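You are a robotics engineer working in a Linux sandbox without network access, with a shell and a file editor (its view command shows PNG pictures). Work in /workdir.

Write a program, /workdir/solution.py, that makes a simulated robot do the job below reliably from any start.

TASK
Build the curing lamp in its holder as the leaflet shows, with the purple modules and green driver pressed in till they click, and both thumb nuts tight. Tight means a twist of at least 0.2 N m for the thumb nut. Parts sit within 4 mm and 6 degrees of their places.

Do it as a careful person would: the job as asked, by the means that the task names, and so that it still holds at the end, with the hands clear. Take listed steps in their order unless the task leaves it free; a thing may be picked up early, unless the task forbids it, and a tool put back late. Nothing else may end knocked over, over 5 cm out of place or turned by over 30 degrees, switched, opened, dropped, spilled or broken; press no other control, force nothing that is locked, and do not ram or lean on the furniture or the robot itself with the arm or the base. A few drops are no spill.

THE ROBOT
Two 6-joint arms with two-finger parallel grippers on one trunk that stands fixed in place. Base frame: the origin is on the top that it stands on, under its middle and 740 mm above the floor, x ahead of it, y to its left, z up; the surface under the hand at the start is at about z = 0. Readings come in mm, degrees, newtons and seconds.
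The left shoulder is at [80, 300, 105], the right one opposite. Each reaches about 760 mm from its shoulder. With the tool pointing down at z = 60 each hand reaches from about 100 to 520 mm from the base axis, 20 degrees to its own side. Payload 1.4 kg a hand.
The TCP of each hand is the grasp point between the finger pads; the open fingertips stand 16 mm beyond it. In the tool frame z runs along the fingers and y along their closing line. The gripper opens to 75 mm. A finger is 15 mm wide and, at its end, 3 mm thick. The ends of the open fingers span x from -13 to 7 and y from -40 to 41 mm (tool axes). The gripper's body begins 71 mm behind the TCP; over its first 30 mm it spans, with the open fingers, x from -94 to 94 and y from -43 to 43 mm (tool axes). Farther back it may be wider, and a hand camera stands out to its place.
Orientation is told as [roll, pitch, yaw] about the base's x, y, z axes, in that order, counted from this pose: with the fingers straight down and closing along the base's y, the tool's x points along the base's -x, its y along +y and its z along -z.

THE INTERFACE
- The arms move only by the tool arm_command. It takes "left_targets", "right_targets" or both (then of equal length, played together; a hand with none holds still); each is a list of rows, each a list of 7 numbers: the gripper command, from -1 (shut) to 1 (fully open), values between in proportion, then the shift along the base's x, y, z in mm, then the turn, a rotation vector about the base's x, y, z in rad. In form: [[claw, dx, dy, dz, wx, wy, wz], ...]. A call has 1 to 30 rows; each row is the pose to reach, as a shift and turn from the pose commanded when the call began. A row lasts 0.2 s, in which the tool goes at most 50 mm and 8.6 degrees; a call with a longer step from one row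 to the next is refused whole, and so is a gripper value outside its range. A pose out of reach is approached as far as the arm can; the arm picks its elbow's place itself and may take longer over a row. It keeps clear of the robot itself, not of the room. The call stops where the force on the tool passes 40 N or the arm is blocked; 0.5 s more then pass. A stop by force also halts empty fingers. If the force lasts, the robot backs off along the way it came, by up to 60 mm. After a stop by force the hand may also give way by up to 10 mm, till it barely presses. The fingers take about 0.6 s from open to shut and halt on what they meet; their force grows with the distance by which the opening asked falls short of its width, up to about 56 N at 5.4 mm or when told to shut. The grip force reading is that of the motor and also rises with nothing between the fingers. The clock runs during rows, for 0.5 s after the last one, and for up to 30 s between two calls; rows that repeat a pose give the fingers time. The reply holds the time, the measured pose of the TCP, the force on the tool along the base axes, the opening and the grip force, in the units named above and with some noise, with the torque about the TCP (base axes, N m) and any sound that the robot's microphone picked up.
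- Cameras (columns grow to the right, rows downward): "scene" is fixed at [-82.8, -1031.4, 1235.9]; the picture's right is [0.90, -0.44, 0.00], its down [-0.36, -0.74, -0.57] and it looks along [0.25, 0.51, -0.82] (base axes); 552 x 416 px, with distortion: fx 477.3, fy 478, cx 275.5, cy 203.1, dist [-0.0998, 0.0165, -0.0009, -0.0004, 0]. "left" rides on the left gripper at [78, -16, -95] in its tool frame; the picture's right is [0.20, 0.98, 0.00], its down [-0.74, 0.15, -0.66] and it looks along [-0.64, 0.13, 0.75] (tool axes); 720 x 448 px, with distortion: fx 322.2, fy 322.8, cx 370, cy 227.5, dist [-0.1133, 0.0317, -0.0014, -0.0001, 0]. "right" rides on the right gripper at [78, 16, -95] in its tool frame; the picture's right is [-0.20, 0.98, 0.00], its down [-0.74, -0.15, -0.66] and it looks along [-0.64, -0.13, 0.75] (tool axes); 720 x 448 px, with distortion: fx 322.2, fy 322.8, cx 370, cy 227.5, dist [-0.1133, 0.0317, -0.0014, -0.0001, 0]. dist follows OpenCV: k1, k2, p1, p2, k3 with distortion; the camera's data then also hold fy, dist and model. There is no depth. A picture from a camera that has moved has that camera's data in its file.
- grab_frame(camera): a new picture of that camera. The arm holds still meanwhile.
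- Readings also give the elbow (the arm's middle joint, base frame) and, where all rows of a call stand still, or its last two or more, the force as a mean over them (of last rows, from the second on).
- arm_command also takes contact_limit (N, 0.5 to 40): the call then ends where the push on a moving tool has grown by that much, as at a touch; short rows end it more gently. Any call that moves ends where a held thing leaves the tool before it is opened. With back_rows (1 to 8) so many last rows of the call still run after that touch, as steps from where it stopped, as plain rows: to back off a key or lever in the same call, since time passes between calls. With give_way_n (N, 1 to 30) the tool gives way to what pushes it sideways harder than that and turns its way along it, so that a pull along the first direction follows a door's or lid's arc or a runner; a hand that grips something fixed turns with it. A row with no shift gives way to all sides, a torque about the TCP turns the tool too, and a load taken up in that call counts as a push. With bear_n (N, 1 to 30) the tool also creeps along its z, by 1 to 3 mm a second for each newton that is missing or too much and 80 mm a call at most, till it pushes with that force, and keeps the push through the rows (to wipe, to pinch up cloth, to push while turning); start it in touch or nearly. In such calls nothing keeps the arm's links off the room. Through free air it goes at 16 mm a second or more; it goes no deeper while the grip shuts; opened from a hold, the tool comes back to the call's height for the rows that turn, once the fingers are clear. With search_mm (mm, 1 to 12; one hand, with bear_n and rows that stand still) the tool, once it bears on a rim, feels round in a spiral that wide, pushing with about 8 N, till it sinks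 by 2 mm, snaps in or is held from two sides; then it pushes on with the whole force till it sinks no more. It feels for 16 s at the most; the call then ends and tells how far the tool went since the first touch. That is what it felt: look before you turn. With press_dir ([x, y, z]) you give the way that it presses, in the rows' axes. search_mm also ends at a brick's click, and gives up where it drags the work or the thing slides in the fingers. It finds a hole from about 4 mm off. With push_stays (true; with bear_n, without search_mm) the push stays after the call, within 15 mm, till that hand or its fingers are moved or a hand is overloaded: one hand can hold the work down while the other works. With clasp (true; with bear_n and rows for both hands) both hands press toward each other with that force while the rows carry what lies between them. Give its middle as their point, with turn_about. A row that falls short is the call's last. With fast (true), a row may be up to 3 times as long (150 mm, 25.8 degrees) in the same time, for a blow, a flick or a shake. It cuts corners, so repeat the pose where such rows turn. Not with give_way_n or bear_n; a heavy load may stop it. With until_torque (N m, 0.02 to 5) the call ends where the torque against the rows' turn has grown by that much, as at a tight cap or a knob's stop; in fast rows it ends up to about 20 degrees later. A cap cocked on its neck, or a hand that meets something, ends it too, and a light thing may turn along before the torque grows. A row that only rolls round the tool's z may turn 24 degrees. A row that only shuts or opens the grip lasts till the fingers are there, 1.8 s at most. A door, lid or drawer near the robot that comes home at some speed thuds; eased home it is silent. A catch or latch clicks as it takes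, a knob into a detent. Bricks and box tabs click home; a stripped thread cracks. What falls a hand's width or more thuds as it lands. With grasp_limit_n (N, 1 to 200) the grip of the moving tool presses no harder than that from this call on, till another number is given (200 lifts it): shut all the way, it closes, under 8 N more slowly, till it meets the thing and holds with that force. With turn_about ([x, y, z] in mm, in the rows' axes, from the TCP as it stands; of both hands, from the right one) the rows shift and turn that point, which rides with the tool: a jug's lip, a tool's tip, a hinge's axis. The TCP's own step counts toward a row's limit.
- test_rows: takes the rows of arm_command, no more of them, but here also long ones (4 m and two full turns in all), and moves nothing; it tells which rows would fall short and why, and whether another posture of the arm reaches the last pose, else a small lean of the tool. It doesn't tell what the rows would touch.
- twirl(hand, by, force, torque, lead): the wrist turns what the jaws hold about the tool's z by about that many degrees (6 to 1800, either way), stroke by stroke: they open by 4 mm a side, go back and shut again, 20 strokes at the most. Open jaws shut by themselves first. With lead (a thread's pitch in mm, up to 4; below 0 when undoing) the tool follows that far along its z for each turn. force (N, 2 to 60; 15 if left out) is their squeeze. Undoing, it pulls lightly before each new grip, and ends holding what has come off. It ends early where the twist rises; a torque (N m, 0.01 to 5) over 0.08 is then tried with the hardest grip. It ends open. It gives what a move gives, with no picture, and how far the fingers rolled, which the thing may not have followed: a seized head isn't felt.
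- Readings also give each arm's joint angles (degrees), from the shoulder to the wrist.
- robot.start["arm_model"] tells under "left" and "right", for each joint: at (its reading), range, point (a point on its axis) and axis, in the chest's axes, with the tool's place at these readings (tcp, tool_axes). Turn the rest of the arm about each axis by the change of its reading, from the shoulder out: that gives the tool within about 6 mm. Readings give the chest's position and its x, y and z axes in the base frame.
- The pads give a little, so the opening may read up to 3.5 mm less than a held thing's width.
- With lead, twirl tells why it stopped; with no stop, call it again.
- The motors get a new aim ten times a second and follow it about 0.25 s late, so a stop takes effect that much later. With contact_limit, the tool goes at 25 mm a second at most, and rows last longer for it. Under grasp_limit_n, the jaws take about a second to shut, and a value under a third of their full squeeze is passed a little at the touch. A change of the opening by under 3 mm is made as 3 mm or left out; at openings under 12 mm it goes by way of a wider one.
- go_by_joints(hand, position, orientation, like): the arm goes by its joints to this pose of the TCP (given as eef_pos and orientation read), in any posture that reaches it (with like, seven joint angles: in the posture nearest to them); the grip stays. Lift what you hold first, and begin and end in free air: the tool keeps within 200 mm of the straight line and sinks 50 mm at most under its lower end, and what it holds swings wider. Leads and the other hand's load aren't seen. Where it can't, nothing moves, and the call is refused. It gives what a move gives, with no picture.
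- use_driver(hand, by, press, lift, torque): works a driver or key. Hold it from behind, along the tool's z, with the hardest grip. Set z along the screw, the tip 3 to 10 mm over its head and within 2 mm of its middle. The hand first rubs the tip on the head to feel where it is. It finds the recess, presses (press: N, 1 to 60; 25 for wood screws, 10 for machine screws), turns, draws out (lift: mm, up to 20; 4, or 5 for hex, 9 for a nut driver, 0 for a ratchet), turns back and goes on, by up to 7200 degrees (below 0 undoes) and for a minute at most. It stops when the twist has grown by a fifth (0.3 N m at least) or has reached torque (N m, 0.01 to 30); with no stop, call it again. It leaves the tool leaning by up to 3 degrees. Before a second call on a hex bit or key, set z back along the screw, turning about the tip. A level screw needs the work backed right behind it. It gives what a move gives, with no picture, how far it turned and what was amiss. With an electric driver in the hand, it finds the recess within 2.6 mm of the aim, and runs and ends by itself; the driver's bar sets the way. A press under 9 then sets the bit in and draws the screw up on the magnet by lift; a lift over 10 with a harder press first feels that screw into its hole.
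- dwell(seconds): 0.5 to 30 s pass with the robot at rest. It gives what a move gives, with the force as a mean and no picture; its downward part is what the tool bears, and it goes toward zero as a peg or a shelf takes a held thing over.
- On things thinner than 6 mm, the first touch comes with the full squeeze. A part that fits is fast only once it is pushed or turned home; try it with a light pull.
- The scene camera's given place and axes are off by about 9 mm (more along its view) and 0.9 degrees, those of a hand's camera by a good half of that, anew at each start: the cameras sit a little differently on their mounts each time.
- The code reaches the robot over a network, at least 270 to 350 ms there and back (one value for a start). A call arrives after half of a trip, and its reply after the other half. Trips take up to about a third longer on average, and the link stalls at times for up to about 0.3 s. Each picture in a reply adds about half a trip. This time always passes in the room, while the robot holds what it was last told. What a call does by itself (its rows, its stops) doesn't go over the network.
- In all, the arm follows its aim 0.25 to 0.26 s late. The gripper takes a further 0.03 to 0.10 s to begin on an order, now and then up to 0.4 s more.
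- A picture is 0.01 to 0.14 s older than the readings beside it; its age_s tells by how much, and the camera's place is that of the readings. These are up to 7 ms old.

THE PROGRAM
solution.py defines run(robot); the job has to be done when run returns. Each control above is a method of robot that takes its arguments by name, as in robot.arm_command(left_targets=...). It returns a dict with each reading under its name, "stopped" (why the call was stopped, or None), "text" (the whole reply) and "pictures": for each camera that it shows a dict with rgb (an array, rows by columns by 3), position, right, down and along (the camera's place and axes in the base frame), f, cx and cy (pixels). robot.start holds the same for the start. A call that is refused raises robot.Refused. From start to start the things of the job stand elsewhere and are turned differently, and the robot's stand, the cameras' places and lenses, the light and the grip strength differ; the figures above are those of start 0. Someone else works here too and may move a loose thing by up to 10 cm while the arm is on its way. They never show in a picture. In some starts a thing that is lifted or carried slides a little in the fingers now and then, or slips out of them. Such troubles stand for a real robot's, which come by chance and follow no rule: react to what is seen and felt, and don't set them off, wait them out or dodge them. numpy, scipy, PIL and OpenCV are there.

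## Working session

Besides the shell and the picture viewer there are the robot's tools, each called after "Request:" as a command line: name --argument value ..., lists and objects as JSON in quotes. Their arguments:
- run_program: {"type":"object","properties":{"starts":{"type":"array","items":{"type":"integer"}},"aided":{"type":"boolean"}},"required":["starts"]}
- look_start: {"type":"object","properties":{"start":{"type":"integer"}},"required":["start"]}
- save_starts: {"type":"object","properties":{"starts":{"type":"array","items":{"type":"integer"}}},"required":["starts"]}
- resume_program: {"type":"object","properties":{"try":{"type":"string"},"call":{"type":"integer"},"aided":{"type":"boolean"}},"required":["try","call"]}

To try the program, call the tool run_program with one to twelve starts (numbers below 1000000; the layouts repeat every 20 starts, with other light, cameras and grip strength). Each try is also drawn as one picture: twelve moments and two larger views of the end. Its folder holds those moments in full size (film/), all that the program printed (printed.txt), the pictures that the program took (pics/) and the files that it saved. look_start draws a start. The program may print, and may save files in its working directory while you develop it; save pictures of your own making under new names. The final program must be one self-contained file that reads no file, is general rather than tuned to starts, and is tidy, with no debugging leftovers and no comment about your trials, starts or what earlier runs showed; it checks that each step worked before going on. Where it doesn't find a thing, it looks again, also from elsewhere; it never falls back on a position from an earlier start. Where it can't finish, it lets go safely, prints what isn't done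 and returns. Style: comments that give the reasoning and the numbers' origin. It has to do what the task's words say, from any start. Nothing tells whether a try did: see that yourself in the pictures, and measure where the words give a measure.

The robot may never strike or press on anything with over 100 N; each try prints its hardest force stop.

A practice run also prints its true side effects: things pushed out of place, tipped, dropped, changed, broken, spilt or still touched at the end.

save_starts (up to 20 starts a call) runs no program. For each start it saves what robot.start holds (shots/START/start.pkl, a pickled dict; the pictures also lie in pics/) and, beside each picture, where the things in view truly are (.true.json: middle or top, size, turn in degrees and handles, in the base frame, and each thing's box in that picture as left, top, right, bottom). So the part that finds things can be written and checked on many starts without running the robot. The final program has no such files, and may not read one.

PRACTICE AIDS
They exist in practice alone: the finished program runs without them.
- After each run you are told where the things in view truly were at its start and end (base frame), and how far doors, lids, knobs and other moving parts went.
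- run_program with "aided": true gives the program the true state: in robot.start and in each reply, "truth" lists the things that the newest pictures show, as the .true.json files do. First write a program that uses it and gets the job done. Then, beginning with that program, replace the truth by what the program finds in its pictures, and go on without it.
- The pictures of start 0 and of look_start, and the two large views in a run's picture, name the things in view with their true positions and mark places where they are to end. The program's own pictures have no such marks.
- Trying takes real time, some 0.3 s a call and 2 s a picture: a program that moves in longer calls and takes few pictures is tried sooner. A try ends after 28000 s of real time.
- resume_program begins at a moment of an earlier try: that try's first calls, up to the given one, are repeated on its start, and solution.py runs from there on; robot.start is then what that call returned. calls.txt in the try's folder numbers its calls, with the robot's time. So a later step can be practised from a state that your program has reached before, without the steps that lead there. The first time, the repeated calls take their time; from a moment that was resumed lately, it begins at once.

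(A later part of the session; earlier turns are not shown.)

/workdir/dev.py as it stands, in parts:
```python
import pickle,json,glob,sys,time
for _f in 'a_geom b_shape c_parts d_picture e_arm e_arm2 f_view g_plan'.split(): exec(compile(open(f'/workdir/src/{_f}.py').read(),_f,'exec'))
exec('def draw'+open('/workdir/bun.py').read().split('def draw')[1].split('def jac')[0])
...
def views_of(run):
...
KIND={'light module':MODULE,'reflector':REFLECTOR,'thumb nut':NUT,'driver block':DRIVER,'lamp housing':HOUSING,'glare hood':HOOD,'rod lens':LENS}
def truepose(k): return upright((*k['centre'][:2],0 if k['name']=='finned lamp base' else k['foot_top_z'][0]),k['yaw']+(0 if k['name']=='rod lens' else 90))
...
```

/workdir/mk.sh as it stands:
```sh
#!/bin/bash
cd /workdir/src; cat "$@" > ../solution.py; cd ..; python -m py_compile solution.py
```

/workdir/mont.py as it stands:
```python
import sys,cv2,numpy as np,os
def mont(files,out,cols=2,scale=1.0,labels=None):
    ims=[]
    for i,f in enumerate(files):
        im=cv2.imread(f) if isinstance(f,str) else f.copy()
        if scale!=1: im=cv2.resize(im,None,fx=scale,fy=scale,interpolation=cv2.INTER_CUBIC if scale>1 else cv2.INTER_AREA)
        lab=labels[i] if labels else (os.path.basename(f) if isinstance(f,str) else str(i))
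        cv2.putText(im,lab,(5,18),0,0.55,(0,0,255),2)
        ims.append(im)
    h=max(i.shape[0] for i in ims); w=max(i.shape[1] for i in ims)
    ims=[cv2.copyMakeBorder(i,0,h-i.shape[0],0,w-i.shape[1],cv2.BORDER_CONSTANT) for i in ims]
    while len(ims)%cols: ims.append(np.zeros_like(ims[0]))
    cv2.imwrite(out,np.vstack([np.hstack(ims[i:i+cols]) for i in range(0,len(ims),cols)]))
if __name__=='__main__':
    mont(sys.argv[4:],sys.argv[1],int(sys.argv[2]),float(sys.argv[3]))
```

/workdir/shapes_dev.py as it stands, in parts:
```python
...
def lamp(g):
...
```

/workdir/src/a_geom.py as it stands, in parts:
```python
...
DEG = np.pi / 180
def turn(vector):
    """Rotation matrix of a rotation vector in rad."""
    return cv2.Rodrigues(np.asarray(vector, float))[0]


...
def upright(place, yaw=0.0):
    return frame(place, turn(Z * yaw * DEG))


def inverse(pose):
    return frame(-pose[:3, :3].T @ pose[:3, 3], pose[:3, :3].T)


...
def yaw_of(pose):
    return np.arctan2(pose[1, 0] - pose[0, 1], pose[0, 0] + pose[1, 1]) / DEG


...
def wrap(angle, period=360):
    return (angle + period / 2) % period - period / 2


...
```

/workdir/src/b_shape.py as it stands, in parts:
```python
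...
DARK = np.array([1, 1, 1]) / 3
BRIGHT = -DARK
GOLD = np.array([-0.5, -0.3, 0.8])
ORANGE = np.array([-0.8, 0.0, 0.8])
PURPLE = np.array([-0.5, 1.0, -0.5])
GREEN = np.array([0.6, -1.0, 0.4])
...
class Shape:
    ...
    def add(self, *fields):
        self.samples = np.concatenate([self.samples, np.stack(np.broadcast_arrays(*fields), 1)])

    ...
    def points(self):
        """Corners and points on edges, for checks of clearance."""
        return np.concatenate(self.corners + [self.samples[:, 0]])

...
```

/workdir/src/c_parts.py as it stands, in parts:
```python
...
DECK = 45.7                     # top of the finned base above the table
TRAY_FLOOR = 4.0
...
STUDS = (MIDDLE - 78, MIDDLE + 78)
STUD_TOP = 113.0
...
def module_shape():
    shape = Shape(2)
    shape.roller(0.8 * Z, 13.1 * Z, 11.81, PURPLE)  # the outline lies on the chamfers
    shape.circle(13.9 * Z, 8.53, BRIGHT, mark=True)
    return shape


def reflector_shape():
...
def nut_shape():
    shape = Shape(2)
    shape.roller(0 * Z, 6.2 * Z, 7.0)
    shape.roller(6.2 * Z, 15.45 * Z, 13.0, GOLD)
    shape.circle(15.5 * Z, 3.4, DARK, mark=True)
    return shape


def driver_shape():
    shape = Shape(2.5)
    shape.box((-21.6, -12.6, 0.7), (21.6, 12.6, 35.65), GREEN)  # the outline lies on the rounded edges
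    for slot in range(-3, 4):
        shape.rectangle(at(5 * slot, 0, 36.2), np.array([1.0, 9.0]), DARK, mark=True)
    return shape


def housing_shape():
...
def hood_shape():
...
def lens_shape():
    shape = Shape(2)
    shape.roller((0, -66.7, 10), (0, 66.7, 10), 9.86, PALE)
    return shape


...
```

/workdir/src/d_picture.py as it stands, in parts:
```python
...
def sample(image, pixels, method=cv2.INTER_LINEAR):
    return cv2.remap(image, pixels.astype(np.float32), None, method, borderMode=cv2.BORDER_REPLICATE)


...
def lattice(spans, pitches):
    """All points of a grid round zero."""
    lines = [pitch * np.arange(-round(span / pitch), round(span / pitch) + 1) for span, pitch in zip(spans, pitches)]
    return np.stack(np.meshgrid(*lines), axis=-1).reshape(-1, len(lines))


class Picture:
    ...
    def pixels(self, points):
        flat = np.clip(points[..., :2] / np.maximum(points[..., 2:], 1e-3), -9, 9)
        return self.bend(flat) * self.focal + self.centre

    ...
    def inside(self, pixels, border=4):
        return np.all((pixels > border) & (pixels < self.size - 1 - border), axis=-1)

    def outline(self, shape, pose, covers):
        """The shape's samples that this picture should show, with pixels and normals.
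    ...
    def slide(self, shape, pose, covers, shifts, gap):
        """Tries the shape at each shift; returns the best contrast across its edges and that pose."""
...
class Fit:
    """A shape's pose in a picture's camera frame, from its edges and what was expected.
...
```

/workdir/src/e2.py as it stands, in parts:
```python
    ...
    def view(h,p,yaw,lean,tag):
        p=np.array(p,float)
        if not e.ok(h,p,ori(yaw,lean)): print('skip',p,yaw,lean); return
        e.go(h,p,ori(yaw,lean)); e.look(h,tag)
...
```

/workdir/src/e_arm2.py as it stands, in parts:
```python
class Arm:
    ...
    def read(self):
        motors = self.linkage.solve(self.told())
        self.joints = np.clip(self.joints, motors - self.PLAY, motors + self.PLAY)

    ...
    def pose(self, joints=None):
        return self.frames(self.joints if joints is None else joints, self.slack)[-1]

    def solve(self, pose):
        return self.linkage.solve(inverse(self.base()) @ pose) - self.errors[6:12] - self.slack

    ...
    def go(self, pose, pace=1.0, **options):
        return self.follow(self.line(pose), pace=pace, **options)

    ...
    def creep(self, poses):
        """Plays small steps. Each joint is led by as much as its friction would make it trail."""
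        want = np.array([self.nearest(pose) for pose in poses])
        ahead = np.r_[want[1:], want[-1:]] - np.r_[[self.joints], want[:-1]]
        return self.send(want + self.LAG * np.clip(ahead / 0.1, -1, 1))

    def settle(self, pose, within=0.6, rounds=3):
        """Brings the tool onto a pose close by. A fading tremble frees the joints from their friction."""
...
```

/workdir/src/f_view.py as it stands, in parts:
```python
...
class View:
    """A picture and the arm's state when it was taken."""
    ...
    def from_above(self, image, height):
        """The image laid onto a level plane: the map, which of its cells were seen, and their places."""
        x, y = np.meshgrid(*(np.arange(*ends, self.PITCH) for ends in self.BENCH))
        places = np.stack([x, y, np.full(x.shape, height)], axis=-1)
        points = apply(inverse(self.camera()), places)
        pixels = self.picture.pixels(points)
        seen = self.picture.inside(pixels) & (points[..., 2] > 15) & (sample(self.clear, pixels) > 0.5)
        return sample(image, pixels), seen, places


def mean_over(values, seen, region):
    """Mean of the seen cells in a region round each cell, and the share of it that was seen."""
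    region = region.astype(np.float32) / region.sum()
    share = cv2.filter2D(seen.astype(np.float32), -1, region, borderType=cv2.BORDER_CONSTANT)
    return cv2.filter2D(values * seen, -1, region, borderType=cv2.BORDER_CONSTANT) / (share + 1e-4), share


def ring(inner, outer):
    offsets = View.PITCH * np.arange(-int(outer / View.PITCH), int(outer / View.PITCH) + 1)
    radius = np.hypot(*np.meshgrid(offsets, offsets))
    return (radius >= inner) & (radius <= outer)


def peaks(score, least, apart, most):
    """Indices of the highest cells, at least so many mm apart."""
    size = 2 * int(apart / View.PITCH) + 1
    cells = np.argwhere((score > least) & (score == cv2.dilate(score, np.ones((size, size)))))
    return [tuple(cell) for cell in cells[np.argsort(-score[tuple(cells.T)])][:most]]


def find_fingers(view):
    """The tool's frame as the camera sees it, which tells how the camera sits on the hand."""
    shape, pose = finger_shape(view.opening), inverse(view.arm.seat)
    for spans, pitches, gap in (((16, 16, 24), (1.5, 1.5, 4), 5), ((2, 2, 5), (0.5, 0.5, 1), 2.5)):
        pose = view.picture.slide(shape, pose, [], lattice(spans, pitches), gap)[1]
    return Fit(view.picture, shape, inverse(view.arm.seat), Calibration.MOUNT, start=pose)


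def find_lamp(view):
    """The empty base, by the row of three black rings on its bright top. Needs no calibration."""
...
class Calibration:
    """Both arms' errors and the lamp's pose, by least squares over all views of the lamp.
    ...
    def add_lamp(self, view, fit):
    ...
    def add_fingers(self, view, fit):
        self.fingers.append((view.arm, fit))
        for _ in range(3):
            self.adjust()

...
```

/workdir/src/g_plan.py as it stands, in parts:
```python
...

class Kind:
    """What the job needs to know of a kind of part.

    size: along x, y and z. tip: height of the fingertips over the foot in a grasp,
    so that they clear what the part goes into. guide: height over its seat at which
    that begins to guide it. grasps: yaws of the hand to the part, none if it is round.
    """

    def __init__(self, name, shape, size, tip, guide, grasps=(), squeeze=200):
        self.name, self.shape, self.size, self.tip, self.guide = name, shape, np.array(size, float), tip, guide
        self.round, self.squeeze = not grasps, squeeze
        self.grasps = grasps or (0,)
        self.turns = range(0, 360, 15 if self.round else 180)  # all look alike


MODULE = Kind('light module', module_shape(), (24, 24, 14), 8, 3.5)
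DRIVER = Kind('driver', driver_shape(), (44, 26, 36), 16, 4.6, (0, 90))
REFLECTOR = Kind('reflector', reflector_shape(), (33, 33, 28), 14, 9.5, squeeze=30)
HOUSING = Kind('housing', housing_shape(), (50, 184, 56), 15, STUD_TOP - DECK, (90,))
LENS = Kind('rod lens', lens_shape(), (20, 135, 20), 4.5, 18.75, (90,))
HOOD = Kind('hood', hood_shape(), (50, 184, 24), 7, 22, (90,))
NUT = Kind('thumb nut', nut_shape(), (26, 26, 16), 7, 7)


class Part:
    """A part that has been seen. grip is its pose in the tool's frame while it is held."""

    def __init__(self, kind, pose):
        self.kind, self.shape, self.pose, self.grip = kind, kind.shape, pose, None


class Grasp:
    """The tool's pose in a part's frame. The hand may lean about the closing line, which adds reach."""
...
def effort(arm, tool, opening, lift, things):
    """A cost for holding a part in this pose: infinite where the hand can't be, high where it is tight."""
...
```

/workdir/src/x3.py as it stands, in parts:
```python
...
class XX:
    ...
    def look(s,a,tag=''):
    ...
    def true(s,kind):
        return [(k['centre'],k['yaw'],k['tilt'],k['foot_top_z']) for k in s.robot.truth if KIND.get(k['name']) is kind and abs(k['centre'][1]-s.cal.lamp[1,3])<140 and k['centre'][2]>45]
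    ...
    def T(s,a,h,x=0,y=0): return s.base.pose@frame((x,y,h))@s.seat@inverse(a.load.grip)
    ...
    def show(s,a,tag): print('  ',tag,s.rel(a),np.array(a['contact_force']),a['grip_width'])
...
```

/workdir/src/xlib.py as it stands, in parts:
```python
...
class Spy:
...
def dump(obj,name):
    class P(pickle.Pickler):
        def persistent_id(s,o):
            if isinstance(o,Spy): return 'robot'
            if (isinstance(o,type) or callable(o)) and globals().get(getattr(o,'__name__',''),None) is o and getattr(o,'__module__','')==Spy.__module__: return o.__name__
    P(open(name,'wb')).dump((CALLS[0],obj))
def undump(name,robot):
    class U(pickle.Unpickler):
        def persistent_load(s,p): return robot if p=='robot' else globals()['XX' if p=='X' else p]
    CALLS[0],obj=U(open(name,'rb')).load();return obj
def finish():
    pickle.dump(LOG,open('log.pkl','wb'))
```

```bash
cd /workdir && python - <<'E'
from dev import *
L=json.load(open('layouts.json'))
print(type(L),list(L)[:3] if isinstance(L,dict) else len(L))
for i in range(20):
    t=L[str(i)] if isinstance(L,dict) else L[i]
    g=lambda n:[(int(k['centre'][0]),int(k['centre'][1]),int(k['yaw'])) for k in t if k['name']==n]
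    P=np.array([k['centre'][:2] for k in t if k['name'] in KIND])
    print(i,g('finned lamp base'),g('kitting tray'),g('leaflet'),P.min(0),P.max(0),[k['size'] for k in t if k['name'] in('kitting tray','leaflet')] if i==0 else '')
link,V=views_of('runs/006_start2');print([(v.arm.side,getattr(v,'tag',''),v.arm.linkage.pose(v.joints)[:3,3].round()) for v in V])
mont([v.picture.rgb[...,::-1].astype(np.uint8) for v in V[:6]],'v/a.png',2)
E
```

```text
<class 'dict'> ['0', '1', '2']
0 [(310, -300, -90)] [(282, 63, -109)] [(618, -400, -76)] [ 189. -747.] [393. 154.] [[420.0, 193.0, 265.0], [250.0, 240.0, 14.0]]
1 [(310, -300, -90)] [(286, 28, -60), (284, -649, -93)] [(604, -257, -89)] [ 186. -720.] [350.  84.] 
2 [(310, -100, -90)] [(319, 244, -106), (312, -427, -104)] [(629, -209, -79)] [ 221. -481.] [382. 332.] 
3 [(310, -300, -90)] [(296, 61, -71)] [(615, -311, -79)] [ 178. -667.] [358. 125.] 
4 [(310, 0, -90)] [(306, 309, -103), (313, -360, -87)] [(629, -113, -75)] [ 217. -438.] [379. 395.] 
5 [(310, 25, -90)] [(354, 371, -93), (291, -326, -108)] [(600, -140, -78)] [ 197. -375.] [420. 445.] 
6 [(310, -300, -90)] [(290, 41, -69), (276, -613, -91)] [(642, -352, -90)] [ 195. -687.] [351. 104.] 
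7 [(310, -300, -90)] [(260, 9, -69), (292, -639, -117)] [(620, -396, -103)] [ 164. -672.] [350.  71.] 
8 [(310, -300, -90)] [(333, 58, -90), (253, -655, -61)] [(621, -207, -94)] [ 155. -756.] [399. 128.] 
9 [(310, -300, -90)] [(243, 51, -103), (284, -672, -58)] [(550, -192, -90)] [ 154. -775.] [340. 136.] 
10 [(310, -300, -90)] [(256, 4, -81), (312, -661, -76)] [(586, -238, -93)] [ 171. -752.] [377.  72.] 
11 [(310, -300, -90)] [(279, 11, -65), (373, -641, -89)] [(646, -242, -93)] [ 181. -718.] [439.  71.] 
12 [(310, -100, -90)] [(302, 240, -114), (370, -449, -92)] [] [ 205. -521.] [436. 334.] 
13 [(260, -250, -90)] [(301, 98, -101), (196, -615, -108)] [(591, -268, -85)] [ 102. -663.] [366. 181.] 
14 [(310, -300, -90)] [(257, 16, -65), (337, -631, -86)] [(596, -251, -87)] [ 160. -710.] [403.  76.] 
15 [(310, -300, -90)] [(227, 53, -104)] [(601, -212, -98)] [ 137. -704.] [383. 139.] 
16 [(310, -300, -90)] [(272, 51, -113)] [(586, -245, -81)] [ 176. -728.] [403. 145.] 
17 [(310, -300, -90)] [(279, 67, -88)] [(575, -274, -103)] [ 202. -731.] [385. 137.] 
18 [(310, 50, -90)] [(323, -267, -79), (296, 377, -100)] [(631, 59, -92)] [ 210. -355.] [387. 458.] 
19 [(310, -300, -90)] [(297, 65, -74)] [(604, -292, -98)] [ 140. -671.] [361. 130.] 
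[('right', '', array([ 398., -296.,  120.])), ('left', '', array([398., 295., 108.])), ('right', 'survey', array([ 291., -299.,  199.])), ('right', 'survey', array([ 209., -477.,  200.])), ('right', 'survey', array([ 224., -135.,  200.])), ('left', 'survey', array([291., 299., 200.])), ('left', 'survey', array([210., 475., 201.])), ('left', 'survey', array([224., 138., 200.]))]
```

View /workdir/v/a.png

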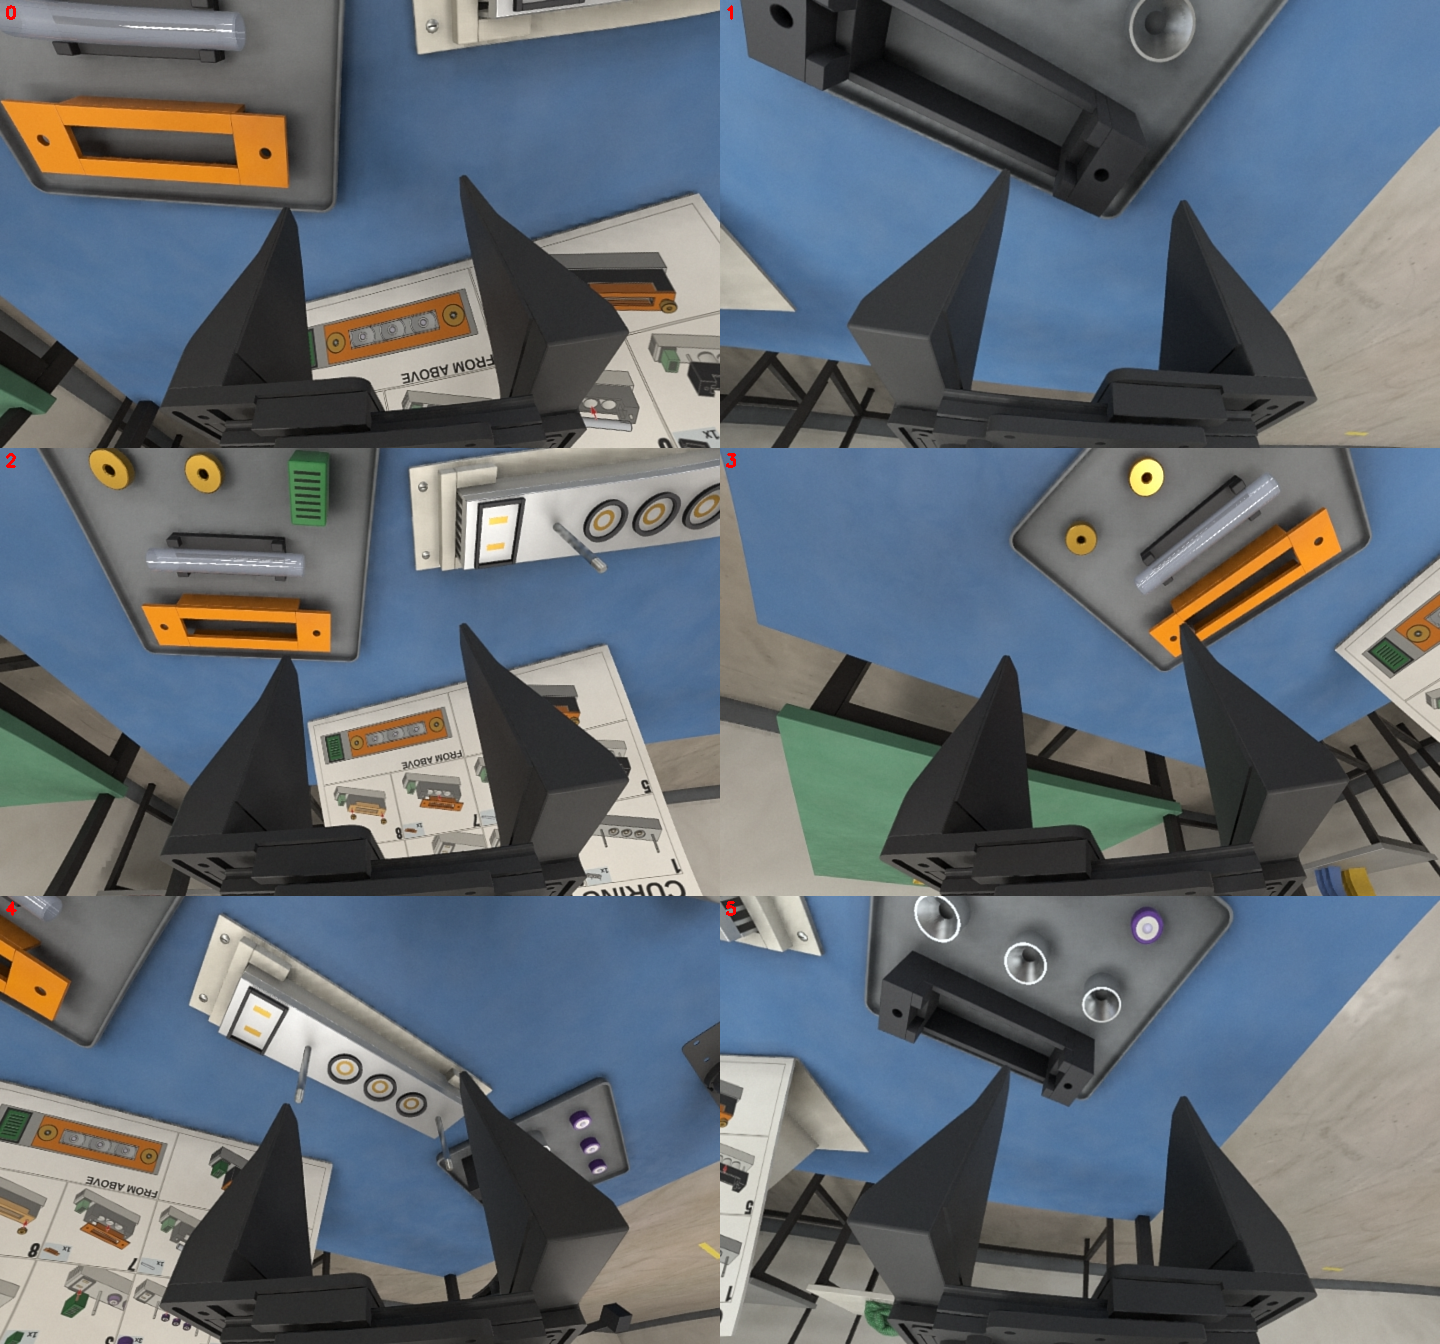

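```bash
cd /workdir && cat > src/x2.py <<'E'
def run(robot):
    robot=Spy(robot);VERB[0]=2
    try:
        s=undump('/workdir/runs/013_start1/s107.pkl',robot);a=s.link.arms[0];p=a.load
        def tr(tag): s.look(a,tag);print('   TRUE',s.true(NUT))
        for dx in (3.5,2.5,1.5,0):
            print('dx',dx)
            a.settle(s.T(a,10,dx));s.show(a,'settled')
            a.creep([s.T(a,h,dx) for h in (8,7,6,5,4,3,2,1,0,0)]);s.show(a,'down');tr('d')
            a.go(s.T(a,3,dx,5),.3);s.show(a,'side+')
            a.go(s.T(a,3,dx,-5),.3);s.show(a,'side-');tr('s')
            a.go(s.T(a,3,dx,0),.3)
            a.go(s.T(a,16,dx),.3);s.show(a,'up');tr('u')
    finally: finish()
E
./mk.sh $(cat base.txt) xlib.py x3.py x2.py
```

```text
(no output)
```

Request:
resume_program --try "013_start1" --call 107 --aided true

```text
start 1: the program ran to its end; ended at 302 s after 41 calls; force stops 0; side effects: cl nut1 is still touched; picture: runs/018_start1/film.png
truly, at the start (base frame, mm): reflector middle [244.0, 84.0, 18.0], turned -60.0 degrees; reflector middle [279.0, 24.0, 18.0], turned -60.0 degrees; reflector middle [314.0, -37.0, 18.0], turned -60.0 degrees; lamp housing middle [343.0, 61.0, 32.0], turned -60.0 degrees; rod lens middle [279.0, -649.0, 22.0], turned -2.0 degrees; glare hood middle [350.0, -652.0, 16.0], turned -93.0 degrees; light module middle [186.0, 51.0, 11.0], turned -60.0 degrees; light module middle [221.0, -10.0, 11.0], turned -60.0 degrees; light module middle [256.0, -71.0, 11.0], turned -60.0 degrees; thumb nut middle [209.0, -650.0, 12.0], turned -93.0 degrees; thumb nut middle [206.0, -720.0, 12.0], turned -93.0 degrees; driver block middle [218.0, -571.0, 22.0], turned -93.0 degrees; finned lamp base middle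 [310.0, -300.0, 60.0], turned -90.0 degrees; leaflet middle [604.0, -257.0, 133.0], turned -89.0 degrees; kitting tray middle [286.0, 28.0, 7.0], turned -60.0 degrees; lens cradle middle [279.0, -649.0, 12.0], turned -93.0 degrees
truly, at the end (base frame, mm): reflector middle [244.0, 84.0, 18.0], turned -60.0 degrees; reflector middle [279.0, 24.0, 18.0], turned -60.0 degrees; reflector middle [314.0, -37.0, 18.0], turned -60.0 degrees; lamp housing middle [311.0, -275.0, 74.0], turned -90.0 degrees; rod lens middle [310.0, -275.0, 92.0], turned 0.0 degrees; glare hood middle [311.0, -274.0, 95.0], turned 90.0 degrees; light module middle [186.0, 51.0, 11.0], turned -60.0 degrees; light module middle [221.0, -10.0, 11.0], turned -60.0 degrees; light module middle [256.0, -71.0, 11.0], turned -60.0 degrees; thumb nut middle [312.0, -353.0, 127.0], turned -30.0 degrees; driver block middle [311.0, -400.0, 64.0], turned -90.0 degrees; finned lamp base middle [311.0, -300.0, 60.0], turned -90.0 degrees; leaflet middle [604.0, -257.0, 133.0], turned -89.0 degrees; lens cradle middle [279.0, -648.0, 12.0], turned -93.0 degrees; kitting tray middle [284.0, -649.0, 7.0], turned -93.0 degrees; kitting tray middle [286.0, 28.0, 7.0], turned -60.0 degrees
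dx 3.5
   settled [ 3.15 -0.21 10.13 -0.12 -0.03 -0.1 ] [ 2.  -0.4 -0.1] 25.3
   down [ 3.36 -0.33  5.89 -0.15 -0.61 -0.13] [1.7 0.1 3.9] 25.3
   TRUE [([313.0, -354.0, 121.0], -30.0, 1, [113.0, 130.0])]
   side+ [ 3.31  2.49  6.01 -0.16 -0.6  -0.27] [-0.8 -1.4 -0.4] 25.3
   side- [ 2.81 -3.29  6.16  0.04 -0.55 -0.19] [0.6 1.2 1.6] 25.3
   TRUE [([313.0, -356.0, 121.0], -30.0, 1, [113.0, 130.0])]
   up [ 1.92 -1.31 15.82  0.06 -0.1  -0.17] [-4.  -0.6 -3.5] 25.3
   TRUE [([312.0, -355.0, 131.0], -30.0, 0, [123.0, 139.0])]
dx 2.5
   settled [ 2.91 -0.26 10.04 -0.06  0.05 -0.05] [ 0.1 -0.6 -1.9] 25.3
   down [ 3.47 -0.36  6.   -0.11 -0.39 -0.05] [ 2.2 -0.1  5.6] 25.3
   TRUE [([313.0, -354.0, 121.0], -30.0, 1, [113.0, 130.0])]
   side+ [ 3.52  2.61  6.03 -0.14 -0.38 -0.07] [ 2.4 -0.3  1.5] 25.3
   side- [ 3.05 -3.11  6.07  0.01 -0.42  0.01] [1.9 2.5 3. ] 25.3
   TRUE [([313.0, -356.0, 121.0], -30.0, 1, [113.0, 130.0])]
   up [ 1.21 -1.3  15.99  0.03 -0.05  0.03] [-2.4 -0.7 -2.3] 25.3
   TRUE [([311.0, -355.0, 131.0], -30.0, 0, [123.0, 139.0])]
dx 1.5
   settled [ 1.64 -0.19 10.38  0.03  0.09  0.03] [ 0.3 -0.8  0. ] 25.3
   down [ 0.8   0.32  5.01 -0.05 -0.31  0.03] [ 1.1 -1.5  4.5] 25.3
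   TRUE [([311.0, -353.0, 121.0], -30.0, 0, [113.0, 129.0])]
   side+ [ 1.03  1.29  5.23 -0.47 -0.17  0.05] [-0.6 -3.4 -0.1] 25.3
   side- [ 0.71 -0.29  5.51 -0.44 -0.14  0.32] [-0.4  4.   3.3] 25.3
   TRUE [([311.0, -353.0, 121.0], -29.0, 0, [113.0, 129.0])]
   up [ 2.6  -0.13 15.79 -0.38 -0.42  0.26] [-0.1 -0.6 -1.4] 25.3
   TRUE [([313.0, -353.0, 131.0], -29.0, 0, [123.0, 139.0])]
dx 0
   settled [-0.45  0.43  9.45  0.05  0.26  0.11] [-0.7  0.4 -1.1] 25.3
   down [ 0.86  0.25  5.31  0.09 -0.24  0.03] [1.8 1.8 4.9] 25.3
   TRUE [([311.0, -353.0, 121.0], -30.0, 0, [113.0, 129.0])]
   side+ [ 0.64  1.15  5.36  0.09 -0.19  0.03] [ 2.1 -3.   0.3] 25.3
   side- [ 0.48 -0.27  5.6   0.19 -0.3   0.2 ] [4.7 2.9 3.4] 25.3
   TRUE [([311.0, -353.0, 121.0], -29.0, 0, [113.0, 129.0])]
   up [ 1.22 -0.16 12.53  0.2  -0.07 -0.08] [-1.1  0.1 -1.4] 25.3
   TRUE [([312.0, -353.0, 127.0], -30.0, 0, [119.0, 135.0])]
```

```bash
cd /workdir && cat runs/018_start1/printed.txt | head -30
```

```text
dx 3.5
   settled [ 3.15 -0.21 10.13 -0.12 -0.03 -0.1 ] [ 2.  -0.4 -0.1] 25.3
   down [ 3.36 -0.33  5.89 -0.15 -0.61 -0.13] [1.7 0.1 3.9] 25.3
   TRUE [([313.0, -354.0, 121.0], -30.0, 1, [113.0, 130.0])]
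   side+ [ 3.31  2.49  6.01 -0.16 -0.6  -0.27] [-0.8 -1.4 -0.4] 25.3
   side- [ 2.81 -3.29  6.16  0.04 -0.55 -0.19] [0.6 1.2 1.6] 25.3
   TRUE [([313.0, -356.0, 121.0], -30.0, 1, [113.0, 130.0])]
   up [ 1.92 -1.31 15.82  0.06 -0.1  -0.17] [-4.  -0.6 -3.5] 25.3
   TRUE [([312.0, -355.0, 131.0], -30.0, 0, [123.0, 139.0])]
dx 2.5
   settled [ 2.91 -0.26 10.04 -0.06  0.05 -0.05] [ 0.1 -0.6 -1.9] 25.3
   down [ 3.47 -0.36  6.   -0.11 -0.39 -0.05] [ 2.2 -0.1  5.6] 25.3
   TRUE [([313.0, -354.0, 121.0], -30.0, 1, [113.0, 130.0])]
   side+ [ 3.52  2.61  6.03 -0.14 -0.38 -0.07] [ 2.4 -0.3  1.5] 25.3
   side- [ 3.05 -3.11  6.07  0.01 -0.42  0.01] [1.9 2.5 3. ] 25.3
   TRUE [([313.0, -356.0, 121.0], -30.0, 1, [113.0, 130.0])]
   up [ 1.21 -1.3  15.99  0.03 -0.05  0.03] [-2.4 -0.7 -2.3] 25.3
   TRUE [([311.0, -355.0, 131.0], -30.0, 0, [123.0, 139.0])]
dx 1.5
   settled [ 1.64 -0.19 10.38  0.03  0.09  0.03] [ 0.3 -0.8  0. ] 25.3
   down [ 0.8   0.32  5.01 -0.05 -0.31  0.03] [ 1.1 -1.5  4.5] 25.3
   TRUE [([311.0, -353.0, 121.0], -30.0, 0, [113.0, 129.0])]
   side+ [ 1.03  1.29  5.23 -0.47 -0.17  0.05] [-0.6 -3.4 -0.1] 25.3
   side- [ 0.71 -0.29  5.51 -0.44 -0.14  0.32] [-0.4  4.   3.3] 25.3
   TRUE [([311.0, -353.0, 121.0], -29.0, 0, [113.0, 129.0])]
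   up [ 2.6  -0.13 15.79 -0.38 -0.42  0.26] [-0.1 -0.6 -1.4] 25.3
   TRUE [([313.0, -353.0, 131.0], -29.0, 0, [123.0, 139.0])]
dx 0
   settled [-0.45  0.43  9.45  0.05  0.26  0.11] [-0.7  0.4 -1.1] 25.3
   down [ 0.86  0.25  5.31  0.09 -0.24  0.03] [1.8 1.8 4.9] 25.3
```

```bash
cd /workdir && python - <<'E'
s=open('src/g_plan.py').read()
a=s.index('class Kind:');b=s.index('class Part:')
s=s[:a]+'''class Kind:
    """What the job needs to know of a kind of part.

    size: along x, y and z. colour: weights whose sum is lower on its top than round it.
    tip: height of the fingertips over the foot in a grasp, so that they clear what the
    part goes into. guide: height over its seat at which that begins to guide it.
    grasps: yaws of the hand to the part, none if it is round.
    """

    def __init__(self, name, shape, size, colour, tip, guide, grasps=(), squeeze=200):
        self.name, self.shape, self.size, self.colour = name, shape, np.array(size, float), colour
        self.tip, self.guide, self.squeeze = tip, guide, squeeze
        self.round, self.grasps = not grasps, grasps or (0,)
        self.turns = range(0, 360, 15 if self.round else 180)  # all look alike


MODULE = Kind('light module', module_shape(), (24, 24, 14), PURPLE, 8, 3.5)
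DRIVER = Kind('driver', driver_shape(), (44, 26, 36), GREEN, 16, 4.6, (0, 90))
REFLECTOR = Kind('reflector', reflector_shape(), (33, 33, 28), BRIGHT, 14, 9.5, squeeze=30)
HOUSING = Kind('housing', housing_shape(), (50, 184, 56), DARK, 15, STUD_TOP - DECK, (90,))
LENS = Kind('rod lens', lens_shape(), (20, 135, 20), BRIGHT, 4.5, 18.75, (90,))
HOOD = Kind('hood', hood_shape(), (50, 184, 24), ORANGE, 7, 22, (90,))
NUT = Kind('thumb nut', nut_shape(), (26, 26, 16), GOLD, 7, 7)


'''+s[b:]
open('src/g_plan.py','w').write(s)
s=open('src/f_view.py').read()
s=s.replace('''        seen = self.picture.inside(pixels) & (points[..., 2] > 15) & (sample(self.clear, pixels) > 0.5)
        return sample(image, pixels), seen, places''','''        seen = self.picture.inside(pixels) & (points[..., 2] > 15) & (sample(self.clear, pixels) > 0.5)
        left, top, width, depth = cv2.boundingRect(seen.astype(np.uint8))
        window = np.s_[top:top + depth + 1, left:left + width + 1]
        return sample(image, pixels[window]), seen[window], places[window]''')
open('src/f_view.py','w').write(s)
E
cat > src/h_find.py <<'E'
# ---------------------------------------------------------------------------
# Finding the parts
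# ---------------------------------------------------------------------------


def outline_from_above(kind, yaw, margin):
    """Map cells that the part covers, grown by a margin."""
    if kind.round:
        return ring(0, kind.size[0] / 2 + 10) * 0 + ring_within(kind.size[0] / 2 + margin, kind.size[0] / 2 + 10)


def rim_distance(kind, yaw):
    """For a patch of map round a part, each cell's distance outside its outline."""
    cells = int((np.linalg.norm(kind.size[:2]) / 2 + 10) / View.PITCH)
    x, y = np.meshgrid(*[View.PITCH * np.arange(-cells, cells + 1)] * 2)
    if kind.round:
        return np.hypot(x, y) - kind.size[0] / 2
    return (np.abs(np.stack([x, y], axis=-1) @ turn(Z * yaw * DEG)[:2, :2]) - kind.size[:2] / 2).max(axis=-1)


def suggest(view, kind):
    """Poses at which the picture has a patch of the part's colour and outline."""
    top = TRAY_FLOOR + kind.size[2] * (0.5 if kind is LENS else 1)
    tone, seen, places = view.from_above(view.picture.tone @ kind.colour.astype(np.float32), top)
    yaws, scores = range(0, 1 if kind.round else 180, 12), []
    for yaw in yaws:
        outside = rim_distance(kind, yaw)
        depth = 2.5 if kind is REFLECTOR else 10  # only a reflector's rim is sure to be bright
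        core, share = mean_over(tone, seen, (outside <= 0) & (outside > -depth))
        band, _ = mean_over(tone, seen, (outside > 2) & (outside < 8))
        scores.append((band - core) * (share > 0.7))
    best = np.argmax(scores, axis=0)
    return [(np.max(scores,axis=0)[cell],upright(places[cell] * [1, 1, 0] + TRAY_FLOOR * Z, yaws[best[cell]]))
            for cell in peaks(np.max(scores, axis=0), 0.08, 15, 8 if kind.round else 3)]


def fit_part(view, kind, pose, things, span, twist=0, depth=5):
    """Fits a part that stands upright within span mm and twist degrees of a pose."""
    camera, covers = view.camera(), view.covers(things)
    shifts = lattice((span, span, 0), (1 + span // 12,) * 3) @ camera[:3, :3]
    tries = [view.picture.slide(kind.shape, inverse(camera) @ pose @ upright(0 * Z, yaw), covers, shifts, 2)
             for yaw in (range(-twist, twist + 1, 3) if not kind.round else [0])]
    spread = (6, 6, depth, 1, 1, 0.01 if kind.round else 5)
    fit = Fit(view.picture, kind.shape, max(tries, key=lambda tried: tried[0])[1], spread, covers, 6)
    if kind.size[1] > 100:  # the long edges have outvoted the ends so far
        along = lattice((0, 14, 0), (1, 0.4, 1)) @ fit.pose[:3, :3].T
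        fit = Fit(view.picture, kind.shape, view.picture.slide(kind.shape, fit.pose, covers, along, 1.5)[1], spread, covers, 3)
    return fit
E
sed -i 's/f_view g_plan/f_view g_plan h_find/' dev.py
cat > t6.py <<'E'
from dev import *
from multiprocessing import Pool
def one(run):
    link,V=views_of(run);cal=Calibration(link.arms)
    for v in V[:2]: cal.add_fingers(v,find_fingers(v))
    good=set()
    for v in V[2:]:
        f=find_lamp(v)
        if f and f.share>.7: cal.add_lamp(v,f);good.add(v.arm)
    T=json.load(open('layouts.json'))[str(int(run.split('start')[1])%20)]
    Lp=[k for k in T if k['name']=='finned lamp base'][0];M=cal.lamp@inverse(truepose(Lp))
    out=[];t0=time.time()
    for i,v in enumerate(V):
        if i<2 or v.arm not in good: continue
        v.slack=0;v.arm.slack=0
        for kind in KIND.values():
            P=[M@truepose(k) for k in T if KIND.get(k['name']) is kind]
            for sc,pose in suggest(v,kind):
                f=fit_part(v,kind,pose,[],6,6);new=v.camera()@f.pose
                d=[np.linalg.norm((new-p)[:2,3]) for p in P];j=np.argmin(d)
                out.append((run,i,kind.name,j,sc,f.share,f.count,d[j],wrap(yaw_of(new)-yaw_of(P[j]),180)*(not kind.round),new[2,3],*new[:2,3],np.linalg.norm(new[:3,3]-v.camera()[:3,3])))
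    print(run,len(good),round(time.time()-t0,1))
    return out
if __name__=='__main__':
    R=sum(Pool(4).map(one,[r for r in sorted(glob.glob('runs/006_start*')) if glob.glob(r+'/log.pkl')]+['runs/005_start18']),[])
    pickle.dump(R,open('det.pkl','wb'))
E
nproc; OMP_NUM_THREADS=1 OPENBLAS_NUM_THREADS=1 python t6.py
cat > t7.py <<'E'
from dev import *
R=pickle.load(open('det.pkl','rb'))
for kind in KIND.values():
    A=np.array([r[4:] for r in R if r[2]==kind.name]);ok=(A[:,3]<15)&(abs(A[:,4])<8)
    q=lambda x:np.percentile(x,[0,5,25,50,95,100])
    print(kind.name,ok.sum(),(~ok).sum());print('  T score',q(A[ok,0]),'share',q(A[ok,1]),'count',q(A[ok,2]),'\n   d',q(A[ok,3]),'z',q(A[ok,5]))
    F=[r for r in R if r[2]==kind.name and not(r[7]<15 and abs(r[8])<8)];F.sort(key=lambda r:-r[5])
    for r in F[:5]: print('   F',r[0][9:],r[1],np.array(r[4:]))
E
python t7.py
```

```text
2
runs/006_start11 1 39.6
runs/006_start4 1 29.8
runs/006_start7 1 33.9
runs/006_start1 1 34.2
runs/006_start14 1 37.9
runs/006_start8 1 32.2
runs/006_start10 1 38.0
runs/006_start2 1 38.7
runs/006_start9 1 32.2
runs/006_start13 2 70.7
runs/006_start6 1 33.2
runs/005_start18 2 56.2
light module 33 200
  T score [0.14 0.16 0.2  0.24 0.36 0.37] share [0.93 0.95 0.97 0.99 1.   1.  ] count [70.  70.6 73.  74.  75.4 76. ] 
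   d [ 0.16  0.26  0.58  0.9   7.34 10.74] z [ 3.63  3.88  4.22  5.11  8.93 10.28]
   F start4 5 [  0.16   0.96  48.    28.45   0.     3.62 271.58 399.58 304.99]
   F start13 7 [   0.22    0.43   16.    588.07    0.      6.49  109.99 -536.26  787.08]
   F start2 2 [   0.26    0.4    30.    714.61    0.      5.21  352.99 -504.02  394.16]
   F start11 3 [   0.23    0.39   29.    648.59   -0.      5.07  438.73 -699.03  503.22]
   F start8 4 [   0.1     0.39   29.    445.07   -0.      5.64  557.94 -319.29  523.56]
reflector 23 251
  T score [0.29 0.29 0.32 0.41 0.62 0.66] share [0.61 0.63 0.7  0.77 0.84 0.86] count [ 90.   90.3  99.5 110.  122.9 123. ] 
   d [0.01 0.27 0.46 0.7  5.78 6.19] z [2.92 3.02 3.66 4.15 5.88 7.33]
   F start4 5 [  0.58   0.83 121.    28.09   0.     2.58 309.62 310.13 294.71]
   F start13 7 [   0.32    0.65   96.    308.34    0.      2.95  284.85 -276.29  573.95]
   F start13 2 [   0.32    0.63   44.    252.59    0.      2.66  259.82 -220.41  299.52]
   F start13 7 [  0.29   0.56  69.    29.08   0.     2.52 291.21   9.06 376.15]
   F start13 4 [   0.32    0.54   80.    154.65    0.      3.81  271.04 -122.8   321.61]
thumb nut 17 269
  T score [0.48 0.49 0.54 0.61 0.7  0.71] share [0.77 0.83 0.89 0.95 1.   1.  ] count [27. 31. 45. 51. 59. 59.] 
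   d [0.32 0.8  2.17 3.67 9.65 9.78] z [2.64 2.75 3.46 3.8  5.58 5.75]
   F start4 7 [   0.43    0.89   47.     15.07    0.     10.07  182.92 -414.9   661.12]
   F start2 3 [   0.71    0.8    48.     20.8     0.      3.36  205.07 -488.93  306.52]
   F start2 3 [   0.46    0.78   47.     20.45    0.      4.72  225.69 -421.46  294.14]
   F start1 4 [  0.19   0.69  18.   655.66   0.     5.73 495.94 -64.8  470.77]
   F start14 4 [  0.19   0.67  12.   857.29  -0.     6.05  75.17 198.53 485.59]
driver 7 82
  T score [0.31 0.32 0.33 0.33 0.36 0.37] share [0.5  0.53 0.64 0.9  1.   1.  ] count [103.  109.3 131.  175.  206.  206. ] 
   d [ 0.24  0.47  1.05  2.35  9.52 10.42] z [2.91 3.06 3.54 4.02 6.05 6.19]
   F start13 3 [   0.23    0.54  111.    389.59   12.51    5.21  528.4  -447.21  473.64]
   F start10 2 [   0.22    0.52   95.    345.04  -30.44    4.24  508.35 -415.12  431.55]
   F start8 4 [   0.22    0.5   104.    465.73  -49.55    3.87  539.93 -369.92  525.27]
   F start1 3 [   0.24    0.49  101.    353.14   -0.63    4.09  536.73 -437.9   475.87]
   F start14 3 [   0.24    0.48   98.    306.87   -7.82    4.56  535.82 -431.    473.4 ]
housing 0 106Traceback (most recent call last):
  File "/workdir/t7.py", line 6, in <module>
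    print(kind.name,ok.sum(),(~ok).sum());print('  T score',q(A[ok,0]),'share',q(A[ok,1]),'count',q(A[ok,2]),'\n   d',q(A[ok,3]),'z',q(A[ok,5]))
                                                            ~^^^^^^^^^
  File "/workdir/t7.py", line 5, in <lambda>
    q=lambda x:np.percentile(x,[0,5,25,50,95,100])
               ~~~~~~~~~~~~~^^^^^^^^^^^^^^^^^^^^^^
    return _quantile_unchecked(
        a, q, axis, out, overwrite_input, method, keepdims, weights)
    return _ureduce(a,
                    func=_quantile_ureduce_func,
    ...<5 lines>...
                    overwrite_input=overwrite_input,
                    method=method)
    r = func(a, **kwargs)
    result = _quantile(arr,
                       quantiles=q,
    ...<2 lines>...
                       out=out,
                       weights=wgt)
    slices_having_nans = np.isnan(arr[-1, ...])
                                  ~~~^^^^^^^^^
IndexError: index -1 is out of bounds for axis 0 with size 0
```

```bash
cd /workdir && python - <<'E'
from dev import *
link,V=views_of('runs/006_start2')
for lx,ly in ((310,-300),(310,-100),(260,-250),(310,0),(310,25),(310,50)):
  for sy in STUDS:
    out=[]
    for a in link.arms:
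        row=[]
        for lean in (0,6,12,18,24):
            g=Grasp(NUT,0,lean);ok=[]
            for yaw in range(-180,180,5):
                t=upright((lx,ly+sy,108),yaw)@g.pose
                if effort(a,t,36,2,[])<np.inf: ok.append(a.solve(t)[5])
            row.append(len(ok)*5)
        out.append(row)
    print(lx,ly+sy,out)
E
```

```text
310 -353.0 [[250, 240, 230, 220, 200], [0, 0, 0, 0, 0]]
310 -197.0 [[250, 240, 230, 220, 200], [0, 0, 0, 0, 0]]
310 -153.0 [[245, 240, 235, 220, 205], [0, 0, 0, 0, 50]]
310 3.0 [[90, 215, 185, 175, 175], [110, 235, 185, 180, 175]]
260 -303.0 [[255, 245, 205, 175, 145], [0, 0, 0, 0, 0]]
260 -147.0 [[250, 240, 230, 220, 200], [0, 0, 0, 45, 105]]
310 -53.0 [[245, 235, 225, 200, 185], [0, 0, 125, 145, 155]]
310 103.0 [[0, 0, 0, 90, 120], [245, 240, 230, 210, 200]]
310 -28.0 [[170, 240, 210, 190, 180], [40, 60, 160, 160, 160]]
310 128.0 [[0, 0, 0, 0, 95], [245, 240, 235, 215, 200]]
310 -3.0 [[110, 230, 185, 180, 175], [90, 215, 185, 175, 175]]
310 153.0 [[0, 0, 0, 0, 50], [245, 240, 235, 220, 205]]
```

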